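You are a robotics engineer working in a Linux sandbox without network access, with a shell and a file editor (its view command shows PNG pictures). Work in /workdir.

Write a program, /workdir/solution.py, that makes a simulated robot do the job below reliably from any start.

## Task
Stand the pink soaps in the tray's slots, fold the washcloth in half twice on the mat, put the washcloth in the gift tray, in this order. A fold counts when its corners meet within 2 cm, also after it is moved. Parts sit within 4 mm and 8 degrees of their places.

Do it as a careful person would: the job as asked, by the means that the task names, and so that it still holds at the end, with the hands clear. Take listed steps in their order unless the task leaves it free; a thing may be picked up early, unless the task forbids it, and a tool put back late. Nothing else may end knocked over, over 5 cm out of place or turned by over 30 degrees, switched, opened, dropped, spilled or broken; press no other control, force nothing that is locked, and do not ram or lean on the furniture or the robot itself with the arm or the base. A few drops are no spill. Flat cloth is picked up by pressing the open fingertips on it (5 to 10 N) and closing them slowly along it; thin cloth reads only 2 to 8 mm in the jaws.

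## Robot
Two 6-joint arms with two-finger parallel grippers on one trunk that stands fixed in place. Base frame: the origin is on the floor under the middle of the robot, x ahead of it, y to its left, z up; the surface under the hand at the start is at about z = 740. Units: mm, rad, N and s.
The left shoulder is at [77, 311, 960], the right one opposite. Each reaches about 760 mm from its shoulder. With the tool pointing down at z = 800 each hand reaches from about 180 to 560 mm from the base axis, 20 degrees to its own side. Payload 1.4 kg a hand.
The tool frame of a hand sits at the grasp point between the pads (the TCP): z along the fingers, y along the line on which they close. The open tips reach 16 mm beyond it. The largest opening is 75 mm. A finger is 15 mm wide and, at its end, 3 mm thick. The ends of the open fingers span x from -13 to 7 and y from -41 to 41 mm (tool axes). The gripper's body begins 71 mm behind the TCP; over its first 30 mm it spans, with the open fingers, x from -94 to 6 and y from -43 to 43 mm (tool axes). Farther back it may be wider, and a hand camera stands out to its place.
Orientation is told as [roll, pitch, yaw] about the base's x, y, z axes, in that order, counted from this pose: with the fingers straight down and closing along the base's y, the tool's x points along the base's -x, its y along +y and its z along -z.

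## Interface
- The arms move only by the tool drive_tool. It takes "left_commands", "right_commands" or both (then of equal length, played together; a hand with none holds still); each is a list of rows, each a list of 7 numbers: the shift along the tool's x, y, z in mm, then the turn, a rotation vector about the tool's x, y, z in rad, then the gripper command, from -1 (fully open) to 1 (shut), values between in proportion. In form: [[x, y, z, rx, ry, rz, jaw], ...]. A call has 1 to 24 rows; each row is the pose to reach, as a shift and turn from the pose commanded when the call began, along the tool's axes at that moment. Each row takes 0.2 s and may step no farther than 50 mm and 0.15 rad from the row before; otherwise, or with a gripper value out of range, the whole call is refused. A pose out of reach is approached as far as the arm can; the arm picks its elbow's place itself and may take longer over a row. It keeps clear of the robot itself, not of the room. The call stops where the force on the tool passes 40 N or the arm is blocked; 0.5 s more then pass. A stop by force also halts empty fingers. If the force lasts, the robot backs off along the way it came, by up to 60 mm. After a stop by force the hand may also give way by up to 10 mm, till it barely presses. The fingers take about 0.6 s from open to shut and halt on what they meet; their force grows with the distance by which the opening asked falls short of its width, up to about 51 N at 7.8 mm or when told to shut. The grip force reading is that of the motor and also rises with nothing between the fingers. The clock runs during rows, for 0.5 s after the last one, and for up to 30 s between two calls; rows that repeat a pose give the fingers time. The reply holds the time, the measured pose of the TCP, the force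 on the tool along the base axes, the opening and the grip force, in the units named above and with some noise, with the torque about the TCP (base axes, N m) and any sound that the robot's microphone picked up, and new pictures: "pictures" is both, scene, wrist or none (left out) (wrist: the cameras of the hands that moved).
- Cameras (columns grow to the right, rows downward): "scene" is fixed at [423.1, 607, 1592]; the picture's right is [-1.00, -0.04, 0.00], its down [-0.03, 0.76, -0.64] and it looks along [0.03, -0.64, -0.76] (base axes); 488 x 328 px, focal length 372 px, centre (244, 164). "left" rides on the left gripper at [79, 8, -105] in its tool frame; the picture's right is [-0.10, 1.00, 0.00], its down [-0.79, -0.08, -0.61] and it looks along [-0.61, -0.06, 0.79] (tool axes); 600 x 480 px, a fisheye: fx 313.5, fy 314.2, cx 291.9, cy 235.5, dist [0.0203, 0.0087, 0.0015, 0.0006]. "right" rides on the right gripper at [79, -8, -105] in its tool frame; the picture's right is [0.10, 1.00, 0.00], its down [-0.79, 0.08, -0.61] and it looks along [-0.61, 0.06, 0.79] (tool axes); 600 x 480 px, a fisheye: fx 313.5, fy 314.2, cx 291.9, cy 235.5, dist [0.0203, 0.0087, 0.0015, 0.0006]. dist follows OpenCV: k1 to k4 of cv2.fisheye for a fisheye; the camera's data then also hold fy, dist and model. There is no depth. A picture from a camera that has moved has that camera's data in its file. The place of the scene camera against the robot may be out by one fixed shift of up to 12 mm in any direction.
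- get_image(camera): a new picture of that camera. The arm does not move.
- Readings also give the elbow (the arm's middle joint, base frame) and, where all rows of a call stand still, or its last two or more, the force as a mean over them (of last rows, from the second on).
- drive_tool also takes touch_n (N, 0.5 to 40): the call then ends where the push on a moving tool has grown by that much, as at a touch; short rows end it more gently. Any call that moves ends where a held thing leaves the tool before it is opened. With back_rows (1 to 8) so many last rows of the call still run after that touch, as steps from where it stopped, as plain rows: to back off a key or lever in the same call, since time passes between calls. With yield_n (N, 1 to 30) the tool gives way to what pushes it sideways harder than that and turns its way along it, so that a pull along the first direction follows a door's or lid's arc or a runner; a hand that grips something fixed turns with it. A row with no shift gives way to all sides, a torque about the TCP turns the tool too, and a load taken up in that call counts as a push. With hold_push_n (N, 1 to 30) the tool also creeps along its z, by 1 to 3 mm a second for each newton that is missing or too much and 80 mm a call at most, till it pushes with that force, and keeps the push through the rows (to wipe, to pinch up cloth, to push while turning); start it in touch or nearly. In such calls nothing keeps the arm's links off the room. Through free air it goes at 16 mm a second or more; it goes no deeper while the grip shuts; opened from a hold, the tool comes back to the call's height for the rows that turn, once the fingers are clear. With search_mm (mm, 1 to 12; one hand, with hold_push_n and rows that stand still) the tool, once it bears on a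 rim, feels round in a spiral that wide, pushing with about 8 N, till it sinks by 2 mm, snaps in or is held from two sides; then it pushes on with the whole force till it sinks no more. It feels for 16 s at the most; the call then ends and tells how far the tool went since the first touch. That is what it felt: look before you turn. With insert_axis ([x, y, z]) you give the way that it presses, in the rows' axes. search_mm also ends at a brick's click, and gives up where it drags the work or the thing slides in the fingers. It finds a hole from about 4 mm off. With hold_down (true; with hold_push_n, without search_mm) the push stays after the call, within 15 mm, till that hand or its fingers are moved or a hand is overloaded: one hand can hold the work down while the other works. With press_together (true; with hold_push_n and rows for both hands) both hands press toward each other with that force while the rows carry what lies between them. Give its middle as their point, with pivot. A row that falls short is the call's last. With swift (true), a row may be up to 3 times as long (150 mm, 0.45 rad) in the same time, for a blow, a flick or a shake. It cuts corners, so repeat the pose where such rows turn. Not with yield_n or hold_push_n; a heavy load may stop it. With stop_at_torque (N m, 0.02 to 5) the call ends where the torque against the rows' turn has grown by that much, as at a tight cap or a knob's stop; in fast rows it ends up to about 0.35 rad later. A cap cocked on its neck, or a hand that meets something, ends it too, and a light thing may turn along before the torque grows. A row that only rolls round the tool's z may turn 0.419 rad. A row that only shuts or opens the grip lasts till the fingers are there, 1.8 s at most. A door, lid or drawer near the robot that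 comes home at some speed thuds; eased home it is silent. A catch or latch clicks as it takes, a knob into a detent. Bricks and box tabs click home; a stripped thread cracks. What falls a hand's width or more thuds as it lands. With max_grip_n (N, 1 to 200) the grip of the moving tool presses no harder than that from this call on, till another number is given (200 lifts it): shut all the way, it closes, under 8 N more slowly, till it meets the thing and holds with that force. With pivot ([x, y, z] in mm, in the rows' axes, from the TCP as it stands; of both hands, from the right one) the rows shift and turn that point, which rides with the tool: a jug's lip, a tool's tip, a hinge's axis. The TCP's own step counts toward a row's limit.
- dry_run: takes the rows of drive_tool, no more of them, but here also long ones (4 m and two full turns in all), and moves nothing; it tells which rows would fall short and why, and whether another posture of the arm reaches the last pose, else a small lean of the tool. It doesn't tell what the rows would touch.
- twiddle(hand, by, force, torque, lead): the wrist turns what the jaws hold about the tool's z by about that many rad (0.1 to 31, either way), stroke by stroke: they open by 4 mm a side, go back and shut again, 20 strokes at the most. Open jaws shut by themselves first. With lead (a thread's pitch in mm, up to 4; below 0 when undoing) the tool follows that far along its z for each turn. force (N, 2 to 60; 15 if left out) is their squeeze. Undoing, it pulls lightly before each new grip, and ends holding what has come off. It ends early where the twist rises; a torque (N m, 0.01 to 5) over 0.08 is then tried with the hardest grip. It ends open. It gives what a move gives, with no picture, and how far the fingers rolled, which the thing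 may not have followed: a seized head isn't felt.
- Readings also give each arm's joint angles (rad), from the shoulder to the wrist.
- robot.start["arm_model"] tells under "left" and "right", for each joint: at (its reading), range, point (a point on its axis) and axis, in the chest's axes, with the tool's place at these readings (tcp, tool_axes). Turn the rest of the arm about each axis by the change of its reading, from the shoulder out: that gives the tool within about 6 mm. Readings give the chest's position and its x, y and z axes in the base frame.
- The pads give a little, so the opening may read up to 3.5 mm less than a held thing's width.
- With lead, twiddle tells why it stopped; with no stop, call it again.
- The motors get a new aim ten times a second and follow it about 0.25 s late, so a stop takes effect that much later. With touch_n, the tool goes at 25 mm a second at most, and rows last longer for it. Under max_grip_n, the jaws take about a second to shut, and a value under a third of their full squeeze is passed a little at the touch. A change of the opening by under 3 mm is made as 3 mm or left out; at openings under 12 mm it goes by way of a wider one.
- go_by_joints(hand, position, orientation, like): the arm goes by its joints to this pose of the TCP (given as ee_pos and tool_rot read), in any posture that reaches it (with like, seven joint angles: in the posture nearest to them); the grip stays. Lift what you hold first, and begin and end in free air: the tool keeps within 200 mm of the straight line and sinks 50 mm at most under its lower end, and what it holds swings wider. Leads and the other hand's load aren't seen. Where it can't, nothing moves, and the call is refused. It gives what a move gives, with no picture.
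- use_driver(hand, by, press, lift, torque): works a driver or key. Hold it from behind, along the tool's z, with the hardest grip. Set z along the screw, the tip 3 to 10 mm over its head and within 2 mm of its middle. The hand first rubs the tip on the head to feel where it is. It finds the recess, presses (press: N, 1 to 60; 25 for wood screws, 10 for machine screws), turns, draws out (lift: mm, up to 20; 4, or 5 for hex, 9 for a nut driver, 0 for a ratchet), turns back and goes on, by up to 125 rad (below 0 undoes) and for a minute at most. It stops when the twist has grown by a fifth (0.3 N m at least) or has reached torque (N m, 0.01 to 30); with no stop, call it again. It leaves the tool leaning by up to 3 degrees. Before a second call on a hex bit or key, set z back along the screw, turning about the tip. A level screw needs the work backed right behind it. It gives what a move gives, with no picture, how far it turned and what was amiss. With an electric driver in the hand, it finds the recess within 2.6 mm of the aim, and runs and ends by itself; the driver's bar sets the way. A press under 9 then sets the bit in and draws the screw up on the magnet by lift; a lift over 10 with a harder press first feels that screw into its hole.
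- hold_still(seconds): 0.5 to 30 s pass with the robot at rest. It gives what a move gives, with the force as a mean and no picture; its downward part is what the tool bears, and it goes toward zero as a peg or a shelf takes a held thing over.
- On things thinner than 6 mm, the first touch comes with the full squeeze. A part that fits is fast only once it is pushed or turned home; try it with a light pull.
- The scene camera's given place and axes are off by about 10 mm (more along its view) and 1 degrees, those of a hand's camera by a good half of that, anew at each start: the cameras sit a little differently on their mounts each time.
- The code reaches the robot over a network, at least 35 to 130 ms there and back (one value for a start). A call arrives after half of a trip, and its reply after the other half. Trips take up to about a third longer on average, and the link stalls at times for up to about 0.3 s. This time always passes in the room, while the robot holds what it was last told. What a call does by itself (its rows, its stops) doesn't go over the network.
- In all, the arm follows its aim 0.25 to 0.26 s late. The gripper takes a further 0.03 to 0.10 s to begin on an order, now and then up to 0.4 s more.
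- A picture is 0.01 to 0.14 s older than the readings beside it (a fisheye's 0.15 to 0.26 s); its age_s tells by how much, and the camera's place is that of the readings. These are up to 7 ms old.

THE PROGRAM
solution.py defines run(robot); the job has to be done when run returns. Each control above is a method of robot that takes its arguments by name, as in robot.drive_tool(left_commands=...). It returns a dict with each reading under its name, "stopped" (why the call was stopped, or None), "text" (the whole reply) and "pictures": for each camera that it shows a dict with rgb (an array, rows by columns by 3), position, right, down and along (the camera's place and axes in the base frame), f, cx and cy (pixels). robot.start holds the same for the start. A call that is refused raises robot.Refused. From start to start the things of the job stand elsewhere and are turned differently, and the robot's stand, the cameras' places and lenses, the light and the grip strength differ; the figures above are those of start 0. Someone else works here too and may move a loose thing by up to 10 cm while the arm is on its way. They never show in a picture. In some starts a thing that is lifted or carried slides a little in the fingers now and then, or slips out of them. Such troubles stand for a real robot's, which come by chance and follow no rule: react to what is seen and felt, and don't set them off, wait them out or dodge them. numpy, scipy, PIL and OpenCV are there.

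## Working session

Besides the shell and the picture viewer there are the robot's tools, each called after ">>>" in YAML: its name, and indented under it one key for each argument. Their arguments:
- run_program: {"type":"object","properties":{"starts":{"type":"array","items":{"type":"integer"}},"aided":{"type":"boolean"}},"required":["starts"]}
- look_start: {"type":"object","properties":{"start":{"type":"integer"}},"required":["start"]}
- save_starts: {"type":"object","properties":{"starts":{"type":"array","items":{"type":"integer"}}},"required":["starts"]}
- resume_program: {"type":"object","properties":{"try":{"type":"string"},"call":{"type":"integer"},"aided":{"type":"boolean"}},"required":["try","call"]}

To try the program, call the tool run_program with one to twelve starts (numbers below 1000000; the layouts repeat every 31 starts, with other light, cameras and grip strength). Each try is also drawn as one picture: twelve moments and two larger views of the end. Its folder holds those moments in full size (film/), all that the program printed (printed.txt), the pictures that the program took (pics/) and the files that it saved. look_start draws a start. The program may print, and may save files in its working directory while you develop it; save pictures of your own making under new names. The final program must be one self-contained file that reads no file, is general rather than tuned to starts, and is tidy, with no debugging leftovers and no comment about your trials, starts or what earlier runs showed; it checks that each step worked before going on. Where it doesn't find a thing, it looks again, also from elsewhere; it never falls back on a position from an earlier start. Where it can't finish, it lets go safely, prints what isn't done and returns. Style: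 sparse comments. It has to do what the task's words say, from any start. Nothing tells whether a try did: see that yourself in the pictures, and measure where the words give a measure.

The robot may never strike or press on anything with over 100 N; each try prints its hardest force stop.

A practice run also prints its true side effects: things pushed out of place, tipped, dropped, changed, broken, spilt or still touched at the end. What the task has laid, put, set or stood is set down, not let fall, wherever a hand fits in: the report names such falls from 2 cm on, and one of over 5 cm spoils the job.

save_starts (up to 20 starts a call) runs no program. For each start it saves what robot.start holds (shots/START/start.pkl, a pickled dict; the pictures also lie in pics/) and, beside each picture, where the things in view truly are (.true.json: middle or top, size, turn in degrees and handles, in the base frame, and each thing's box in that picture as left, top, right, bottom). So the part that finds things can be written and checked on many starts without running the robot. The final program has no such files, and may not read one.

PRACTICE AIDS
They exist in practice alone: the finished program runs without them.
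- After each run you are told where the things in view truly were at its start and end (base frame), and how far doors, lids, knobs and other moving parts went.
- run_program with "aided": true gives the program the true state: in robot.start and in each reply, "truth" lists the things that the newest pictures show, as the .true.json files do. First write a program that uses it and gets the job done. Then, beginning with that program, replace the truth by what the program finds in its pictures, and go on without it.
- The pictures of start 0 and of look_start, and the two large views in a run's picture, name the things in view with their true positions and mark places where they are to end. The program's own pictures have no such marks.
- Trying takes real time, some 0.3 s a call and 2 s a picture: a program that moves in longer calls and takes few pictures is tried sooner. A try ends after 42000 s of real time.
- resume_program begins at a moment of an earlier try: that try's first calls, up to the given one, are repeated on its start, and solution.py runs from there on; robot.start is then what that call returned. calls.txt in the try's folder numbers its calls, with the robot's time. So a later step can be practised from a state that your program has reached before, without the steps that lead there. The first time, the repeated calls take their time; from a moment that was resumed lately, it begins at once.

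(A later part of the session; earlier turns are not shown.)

```bash
cd /workdir; ls; wc -l src/*.py
```

```text
ck
dev
exp
old
out
pics
runs
shots
solution.py
src
start0
   205 src/a_geometry.py
   492 src/b_vision.py
   504 src/c_robot.py
   319 src/d_soaps.py
   178 src/e_cloth_sight.py
   204 src/f_cloth_plan.py
   341 src/g_cloth.py
    17 src/h_main.py
  2260 total
```

```bash
cd /workdir; cat src/g_cloth.py
```

```text
# ---------------------------------------------------------------- the cloth

class Washcloth:
    """Spreads the washcloth, folds it twice and lays it in the tray."""

    def __init__(self, rig, soaps):
        self.rig, self.soaps = rig, soaps
        self.random = np.random.default_rng(0)
        self.folds, self.frame, self.stowed = 0, None, False
        self.last_held, self.spreads = np.full((1, 2), np.inf), 0

    def run(self):
        for _ in range(24):
            try:
                if self.advance():
                    return
            except Surprise as surprise:
                note('SURPRISE', surprise)  #dev
        raise Trouble("the washcloth could not be folded neatly")

    def advance(self):
        """Look at the cloth and do the next thing that it needs; True if it needs nothing more."""
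        _T['frame'] = self.frame  #dev
        near = None if self.frame is None else self.frame[:2]
        outline = self.look(near, (190, 150, 105)[self.folds], (self.bed_z() if self.stowed else MAT_Z) + 3 + self.folds * LAYER / 2)
        if self.folds == 2:
            frame, off = outline.folded_frame(self.frame, QUARTER, [0, 1])
            self.tidy(frame, self.bed_z() if self.stowed else MAT_Z)
            if self.stowed:
                return True
            if np.abs(off).max() < 25:
                self.stow(frame, outline)
                return False
        if self.folds == 1:
            frame, off = outline.folded_frame(self.frame, HALF, [0])
            if np.abs(off).max() < 25:
                self.fold_again(self.align(moved(frame, across=(off[1] - off[3]) / 2)))
                return False
        self.folds, self.stowed = 0, False
        flat = None if self.frame is None else outline.flat_frame(self.frame)
        if flat is not None:
            _T['frame'] = flat[0]; note('FLAT', cloth_truth(self.rig))  #dev
            left, right = (self.corner(flat[0], FLAT * [-1, sign], MAT_Z + 3)[1] for sign in (1, -1))
            flat = moved(flat[0], (left[0] + right[0]) / 2 + CLOTH_HALF, 0, (right[0] - left[0]) / (2 * CLOTH_HALF)), flat[1]
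        plan = None if flat is None else self.plan_first_fold(*flat)
        if plan:
            _T['frame'] = plan[1][4:8]; note('FOLD 1', plan[1][8], cloth_truth(self.rig))  #dev
            self.handle(EDGE_GRIP, plan[2], outline)
            self.folds, self.frame = 1, moved(plan[1][:4], hand=plan[1][8])
        else:
            self.spread(outline)
        return False

    def spread(self, outline):
        """Lay the cloth out by two corners; where no two promise well, draw it out by one."""
        corners = [(place, inward, doubt + (norm(self.last_held - place).min() < 70)) for place, inward, doubt in outline.corners()
                   if to_local(self.rig.mat, at_height(place, MAT_Z))[0] > BENCH_FRONT + 4]
        pairs = sorted(((a[2] + b[2], [a, b]) for a, b in itertools.combinations(corners, 2) if 110 < norm(a[0] - b[0]) < 295), key=lambda pair: pair[0])
        plans, (frames, costs) = [], self.flat_places()
        for doubt, pair in pairs[:5]:
            if doubt < 5 and not any(cost < doubt for cost, _ in plans):
                plan = self.plan_spreading(pair, outline, frames, costs - costs[0])
                plans += [(doubt + 0.3 * plan[0], plan)] if plan else []
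        if plans:
            plan = min(plans, key=lambda plan: plan[0])[1]
        else:
            plan = next(filter(None, (self.plan_dragging(corner, outline, frames[0, :2], 200) for corner in sorted(corners, key=lambda corner: corner[2]))), None)
        if plan is None:
            raise Surprise("the washcloth has no corner that a hand can take")
        note('SPREAD' if plans else 'DRAG', [r[0, :2] for r in plan[2].values()])  #dev
        self.handle(CORNER_GRIP, plan[2], outline)
        self.frame, self.last_held = plan[1][:4], np.array([rows[-1, :2] for rows in plan[2].values()])

    def corner(self, frame, corner, z):
        """Where in a frame the top layer ends at a corner, and where all layers do."""
        rig, place = self.rig, placed(frame, [[*corner, 0, 0]], z)[0, :3]
        view = rig.look_from(self.nearer_arm(place), place, UP)
        keep_views('corner', [view], frame, corner, z, true_corners(rig))  #dev
        top, outer = corner_layers(view, frame, corner, z)
        note('  corner', top.round(1), 'ledge', ((outer - top) * np.sign(corner)).round(1))  #dev
        return top, outer

    def align(self, half):
        """Stroke the top layer into the place that it needs for the second fold; the frame of the bottom layer."""
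        _T['frame'] = half; note('HALF', cloth_truth(self.rig))  #dev
        for strokes_left in range(6, -1, -1):
            top, outer = np.moveaxis([self.corner(half, HALF * [-1, end], MAT_Z + 1.5 * LAYER) for end in (1, -1)], 1, 0)
            ledges = (outer - top) * [[-1, 1], [-1, -1]]
            lengthwise = ledges[0, 1] - ledges[1, 1] - END_LEDGE
            sidewise = np.where(ledges[:, 0] > 1.5, SIDE_LEDGE - ledges[:, 0], SIDE_LEDGE + 3)
            if abs(lengthwise) < 3.5 and np.abs(sidewise).max() < 3.5 or not strokes_left:
                break
            end = int(lengthwise < 0) if abs(lengthwise) > 3 else np.abs(sidewise).argmax()
            shift = np.array([sidewise[end], lengthwise])
            self.stroke(half, np.array([-20, 92 - 184 * end]), 1.2 * shift + 2 * unit(shift), MAT_Z + 2 * LAYER)
        if abs(lengthwise) > 7 or np.abs(sidewise).max() > 7.5:
            raise Surprise("the corners don't meet after the first fold")
        return moved(half, outer[:, 0].mean() + HALF[0], outer[0, 1] - HALF[1], (outer[1, 0] - outer[0, 0]) / (2 * CLOTH_HALF))

    def fold_again(self, half):
        plan = self.plan_second_fold(half)
        if plan is None:
            raise Surprise("the folded washcloth is out of reach")
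        _T['frame'] = half; note('FOLD 2', cloth_truth(self.rig))  #dev
        self.handle(END_GRIP, plan[2], None)
        self.folds, self.frame = 2, moved(half, across=-CLOTH_HALF / 2)

    def tidy(self, quarter, floor):
        """Stroke the top layer of the twice folded cloth toward the corners under it; how far it stays from them."""
        _T['frame'] = quarter; note('QUARTER', cloth_truth(self.rig))  #dev
        for strokes_left in range(2, -1, -1):
            top, outer = self.corner(quarter, -QUARTER, floor + 3 * LAYER)
            if norm(outer - top) < 13 or not strokes_left:
                return norm(outer - top)
            shift = (outer - top) * (1.1 - 6 / norm(outer - top))
            self.stroke(quarter, top + 42 + shift / 2, shift + 2 * unit(shift), floor + 3.5 * LAYER)

    def stow(self, quarter, outline):
        self.soaps.inspect_tray()
        plan = self.plan_into_tray(quarter)
        if plan is None:
            self.folds = 0
            raise Surprise("the folded washcloth can't be brought to the tray")
        _T['frame'] = quarter; note('STOW', cloth_truth(self.rig))  #dev
        self.handle(STACK_GRIP, plan[2], outline)
        self.stowed, self.frame = True, plan[1]

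    def things(self):
        tray = self.soaps.tray
        walls = [((x, 0), (3, TRAY_HALF[1])) for x in (-127, 59)] + [((0, y), (TRAY_HALF[0], 3)) for y in (-101, 101)] + [((93, 0), (37, TRAY_HALF[1]))]
        boxes = [Box(compose(tray, (np.array([*middle, TRAY_HEIGHT / 2]), np.eye(3))), [*half, TRAY_HEIGHT / 2]) for middle, half in walls]
        return boxes + self.soaps.heaps[1:] + [Box(slot_pose(tray, i), SOAP_HALF) for i in self.soaps.filled]

    def nearer_arm(self, place):
        """The arm to look at a place with; the other one makes way."""
        arm = min(self.rig.arms, key=lambda arm: norm(place[:2] - arm_base(arm.side)[:2]) - 60 * (arm is self.rig.right))
        self.rig.park(self.rig.other(arm))
        return arm

    def look(self, near, radius, z):
        """The cloth's outline; it is sought within a radius of a place, then wherever it seems to be."""
        rig = self.rig
        for attempt in range(4):
            if near is None or attempt == 2:
                rig.park(*rig.arms)
                near = Outline([rig.scene_view()], rig.mat[0], z).centre
            views = rig.look(self.nearer_arm(near), at_height(near, z), 170 + radius, 3, radius)
            outline = Outline(views, near, z)
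            keep_views('cloth', views, near, z, truth('washcloth'), rig.mat, self.soaps.tray)  #dev
            note('look', outline.centre, int(outline.area), outline.whole, np.array([c[2] for c in outline.corners()][:5]), cloth_truth(rig))  #dev
            snap_outline(outline, views)  #dev
            if outline.whole:
                break
            near, radius = outline.centre, min(radius + 40, 220)
        return outline

    def places(self, half, elbow_room, reach, step=20):
        """Frames on and about the mat in which a rectangle has room; how cramped it is in each, and how far off the mat."""
        rig, span = self.rig, np.arange(-reach, reach + 1, step)
        x, y, turn = np.array(list(itertools.product(span, span, np.arange(24) * np.pi / 12))).T
        frames = np.c_[to_world(rig.mat, np.c_[x, y, 0 * x])[:, :2], turn + heading(rig.mat[1][:, 0]), np.ones(len(x))]
        x, y, _ = np.moveaxis(to_local(rig.mat, placed(frames, rim(half, 300, 0)[0])[..., :3]), -1, 0)
        off_mat = np.maximum(np.maximum(np.abs(x), np.abs(y)) - MAT_HALF, 0).max(-1)
        points = placed(frames, np.vstack([rim(half + elbow_room, 30, 0)[0], np.zeros(4)]), MAT_Z + 8)[..., :3]
        gaps = [thing.gap(points).min(-1) for thing in [tray_box(self.soaps.tray)] + self.soaps.heaps[1:]]
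        room = np.min(gaps + [x.min(-1) - BENCH_FRONT + 5, y.min(-1) - BENCH_RIGHT], axis=0)
        return frames[room > 5], np.maximum(25 - room[room > 5], 0) / 12, off_mat[room > 5]

    def flat_places(self):
        """The best frames to lay the cloth out in for the first fold, and their costs."""
        frames, cramped, off_mat = self.places(FLAT, np.array([15, 20]), 160)
        frames, costs = cheapest(1200, frames, cramped + off_mat / 50)
        frames, costs = np.vstack([frames, moved(frames, hand=-1)]), np.tile(costs, 2)
        return cheapest(300, frames, costs + joint_cost([first_fold(arm, frames, frames) for arm in self.rig.arms]))

    def plan_spreading(self, corners, outline, frames, costs):
        """Lay the cloth out by two corners in one of some frames."""
        def tasks(flat, order):
            pair = corners[::order]
            hand = np.sign(wrap(heading(outline.centre - pair[1][0]) - heading(pair[0][0] - pair[1][0])))
            return [spreading(arm, corner, flat, hand) for arm, corner in zip(self.rig.arms, pair)]

        options, totals = [], []
        for order in (1, -1):
            edge = heading(order * (corners[0][0] - corners[1][0]))
            swing = np.abs(wrap(edge - frames[:, 2] - frames[:, 3] * np.pi / 2))
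            options.append(np.c_[frames, np.full(len(frames), order)])
            totals.append(costs + joint_cost(tasks(frames, order)) + np.where(swing < 2, 0.2 * swing, np.inf))
        return best_plan(self.rig, np.vstack(options), np.concatenate(totals), lambda o: tasks(o[:4], int(o[4])), self.things())

    def plan_dragging(self, corner, outline, goal, lift):
        """Draw the cloth by one corner till it lies about a goal."""
        frames, cramped, _ = self.places(np.array([150, 90]), 15, 160)
        away = np.abs(wrap(frames[:, 2] - heading(corner[0] - outline.centre)))
        frames, costs = cheapest(300, frames, cramped + norm(frames[:, :2] - goal) / 40 + 0.6 * away + self.random.uniform(0, 0.5, len(frames)))
        options = np.vstack([np.c_[frames, np.full(len(frames), i)] for i in (0, 1)])
        costs = np.concatenate([costs + dragging(arm, corner, frames, lift).cost() for arm in self.rig.arms])
        return best_plan(self.rig, options, costs, lambda o: [dragging(self.rig.arms[int(o[4])], corner, o[:4], lift)], self.things())

    def beds(self, hand):
        """The frames in which the folded cloth fits into the tray."""
        tray = self.soaps.tray
        centre = to_world(tray, [BED_X, 0, 0])[:2]
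        askew = np.tile([0, -0.12, 0.12], 4)
        turns = heading(tray[1][:, 0]) + np.repeat(np.arange(4), 3) * np.pi / 2 + askew
        return np.array([[*centre, turn, hand] for turn in turns]), 4 * np.abs(askew)

    def bed_z(self):
        return self.soaps.tray[0][2] + TRAY_FLOOR

    def finishing_costs(self, halves):
        """What it costs to make the second fold in these frames with each arm, and to put the cloth in the tray."""
        rig, costs = self.rig, np.zeros(len(halves))
        for hand in (-1, 1):
            some = halves[:, 3] == hand
            if some.any():
                beds, askew = self.beds(hand)
                quarters = moved(halves[some], across=-CLOTH_HALF / 2)
                task = into_tray(rig.right, quarters[:, None], beds, self.bed_z())
                costs[some] = (task.cost() + askew + 6 * STACK_GRIP.snag(rig.mat, task.start)).min(-1)
        tasks = [second_fold(arm, halves) for arm in rig.arms]
        return np.array([costs + task.cost() + 7 * END_GRIP.snag(rig.mat, task.start) for task in tasks])

    def plan_first_fold(self, middle, width):
        """The options are the frame to lay the cloth in, the one to take it in and the end to carry afterwards."""
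        def tasks(half, flat):
            return [first_fold(arm, flat, half, width) for arm in self.rig.arms]

        frames, cramped, off_mat = self.places(HALF, np.array([10, 30]), 120, 13)
        frames, costs = cheapest(1500, frames, cramped + (off_mat / 25) ** 1.5 + norm(frames[:, :2] - middle[:2]) / 300)
        finish = {hand: self.finishing_costs(moved(frames, hand=hand)).min(0) for hand in (1, -1)}
        options, totals = [], []
        for turn, hand in itertools.product((0, np.pi), (1, -1)):
            flat, halves = moved(middle, turn=turn, hand=hand * middle[3]), moved(frames, hand=hand)
            swing = np.abs(wrap(halves[:, 2] - flat[2]))
            cost = costs + joint_cost(tasks(halves, flat)) + np.where(swing < 1, 0.5 * swing, np.inf)
            for end in (1, -1):
                options.append(np.c_[halves, np.tile([*flat, end], (len(halves), 1))])
                totals.append(cost + finish[hand * end])
        return best_plan(self.rig, np.vstack(options), np.concatenate(totals), lambda o: tasks(o[:4], o[4:8]), self.things())

    def plan_second_fold(self, half):
        return best_plan(self.rig, self.rig.arms, self.finishing_costs(half[None]).ravel(), lambda arm: [second_fold(arm, half)], self.things())

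    def plan_into_tray(self, quarter):
        arm = self.rig.right
        beds, askew = self.beds(quarter[3])
        costs = into_tray(arm, quarter, beds, self.bed_z()).cost() + askew
        return best_plan(self.rig, beds, costs, lambda bed: [into_tray(arm, quarter, bed, self.bed_z())], self.things())

    def press(self, grip, routes, outline):
        """Press the open fingers on the cloth at the start of their routes; how far off the hands were aimed for that."""
        rig, arms = self.rig, list(routes)
        offsets = {arm: np.zeros(3) for arm in arms}

        def poses(height):
            return {arm: shifted(fingers_at(grip.opened(routes[arm][0], grip.opening)), offsets[arm] + height * UP) for arm in arms}

        rig.park(*[arm for arm in rig.arms if arm not in routes])
        rig.swing({arm: arm.joints(pose) for arm, pose in poses(70).items()}, {arm: grip.opening for arm in arms})
        if outline and not all(outline.agrees_with(rig.view(arm)) for arm in arms):
            raise Surprise("the washcloth is no longer where it was")
        for attempt in range(3):
            rig.settle(poses(10 + LAYER * grip.layers), min(grip.tolerance, 3))
            rig.follow({arm: [pose] for arm, pose in poses(2).items()}, 12)
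            rig.stay(arms, 2, pushes={arm: -grip.force * UP for arm in arms}, max_grip_n=200)
            slides = {arm: grip.slide(arm, routes[arm][0]) for arm in arms}
            note('pressed', *[np.r_[slides[arm][:2], arm.tip[2] - MAT_Z, arm.force[2]].round(1) for arm in arms])  #dev
            if attempt == 2 or max(map(norm, slides.values())) < grip.tolerance:
                break
            rig.follow({arm: [pose] for arm, pose in poses(8 + LAYER * grip.layers).items()}, 12, pushes={arm: np.zeros(3) for arm in arms})
            offsets = {arm: offsets[arm] - (0.9, 0.6)[attempt] * slides[arm] for arm in arms}
        return offsets

    def shut(self, grip, routes, offsets):
        """Shut the pressed fingers. In a sweep the hands lean into it and go ahead of the jaws, so that the inner fingers stay put."""
        rig, arms = self.rig, list(routes)
        width = grip.opening
        for _ in range(4):
            widths = np.r_[width, np.arange(width, 12, -7.0), 0, 0]
            paths = {arm: [arm.joints(shifted(fingers_at(grip.opened(routes[arm][0], w)), offsets[arm]), arm.way[0]) for w in np.r_[width, widths[2:], 0]] for arm in arms}
            pushes = {arm: [-grip.force * at_height(grip.bracing * direction(grip.outward(routes[arm][0])), 1)] * len(widths) for arm in arms}
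            if rig.play(paths, {arm: widths for arm in arms}, pushes):
                break
            note('  widths', *[arm.width for arm in arms])  #dev
            width = min(arm.width for arm in arms)
        note('shut', *[(arm.width, grip.slide(arm, routes[arm][0])[:2]) for arm in arms], cloth_truth(rig))  #dev
        jammed = [arm for arm in arms if arm.width > 8 + 4 * grip.layers]
        if jammed:
            rig.follow({arm: [shifted(arm.target, 6 * UP)] * 3 for arm in jammed}, 3, pushes={arm: np.zeros(3) for arm in jammed})
            note('JAMMED', *[arm.width for arm in arms])  #dev
        if min(arm.width for arm in arms) < 1.8:
            self.let_go(grip, {arm: rows[:1] for arm, rows in routes.items()})
            raise Surprise("the fingers missed the washcloth")

    def stroke(self, frame, place, shift, z):
        """Draw the top layer along with the fingertips, by a shift through a place in a frame."""
        rig = self.rig
        closings = heading(shift) + np.arange(4) * np.pi / 4
        stops = np.array([placed(frame, [[*(place + share * shift), 0, closing] for share in (-0.5, 0.5)], z - 4) for closing in closings])
        tasks = [Task(arm, STROKE, own[:1], own[1:]) for arm in rig.arms for own in stops]
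        plan = best_plan(rig, tasks, [task.cost() for task in tasks], lambda task: [task], self.things())
        if plan is None:
            raise Surprise("the folded washcloth is out of reach")
        arm, routes = plan[1].arm, plan[2]
        self.press(STROKE, routes, None)
        goal = arm.tip + norm(shift) * unit(routes[arm][1, :3] - routes[arm][0, :3])
        for _ in range(4):
            if norm((goal - arm.tip)[:2]) > 1.5:
                rig.follow({arm: [shifted(arm.target, at_height(goal - arm.tip, 0))]}, 6)
        note('stroked', place.round(), shift.round(), 'short', in_frame(frame, goal[:2]) - in_frame(frame, arm.tip[:2]), 'z', arm.tip[2] - MAT_Z, arm.force, cloth_truth(rig))  #dev
        rig.follow({arm: [shifted(arm.pose, 70 * UP)]}, 15, pushes={arm: np.zeros(3)})

    def lead(self, routes, step=20.0):
        """Follow the routes to their ends, whether or not the cloth keeps up."""
        rig = self.rig
        rig.stay(list(routes), 1, pushes={arm: np.zeros(3) for arm in routes})
        ahead = {arm: in_between(rows, 3)[1:] for arm, rows in routes.items()}
        for _ in range(4):
            if rig.follow({arm: zip(*fingers_at(rows)) for arm, rows in ahead.items()}, step):
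                break
            reached = np.argmin(sum(norm(rows[:, :3] - arm.tip) for arm, rows in ahead.items()))
            ahead = {arm: rows[min(reached + 1, len(rows) - 1):] for arm, rows in ahead.items()}
        note('led', *[(arm.width, arm.tip - routes[arm][-1, :3]) for arm in routes], cloth_truth(rig))  #dev

    def let_go(self, grip, routes):
        """Open the fingers at the ends of their routes; an inner finger that stands on the cloth doesn't drag it."""
        rig, arms = self.rig, list(routes)
        if grip is STACK_GRIP:
            widths = np.linspace(14, grip.release, 6)
            paths = {arm: [arm.joints(fingers_at(grip.opened(rows[-1], width)), arm.way[0]) for width in np.r_[widths, grip.release]] for arm, rows in routes.items()}
            rig.play(paths, {arm: np.r_[0, widths] for arm in arms})
        rig.stay(arms, 3, {arm: [grip.release] * 3 for arm in arms}, {arm: np.zeros(3) for arm in arms})
        rig.follow({arm: [shifted(arm.target, 70 * UP)] for arm in arms})

    def handle(self, grip, routes, outline):
        self.shut(grip, routes, self.press(grip, routes, outline))
        self.lead(routes)
        self.let_go(grip, routes)
```

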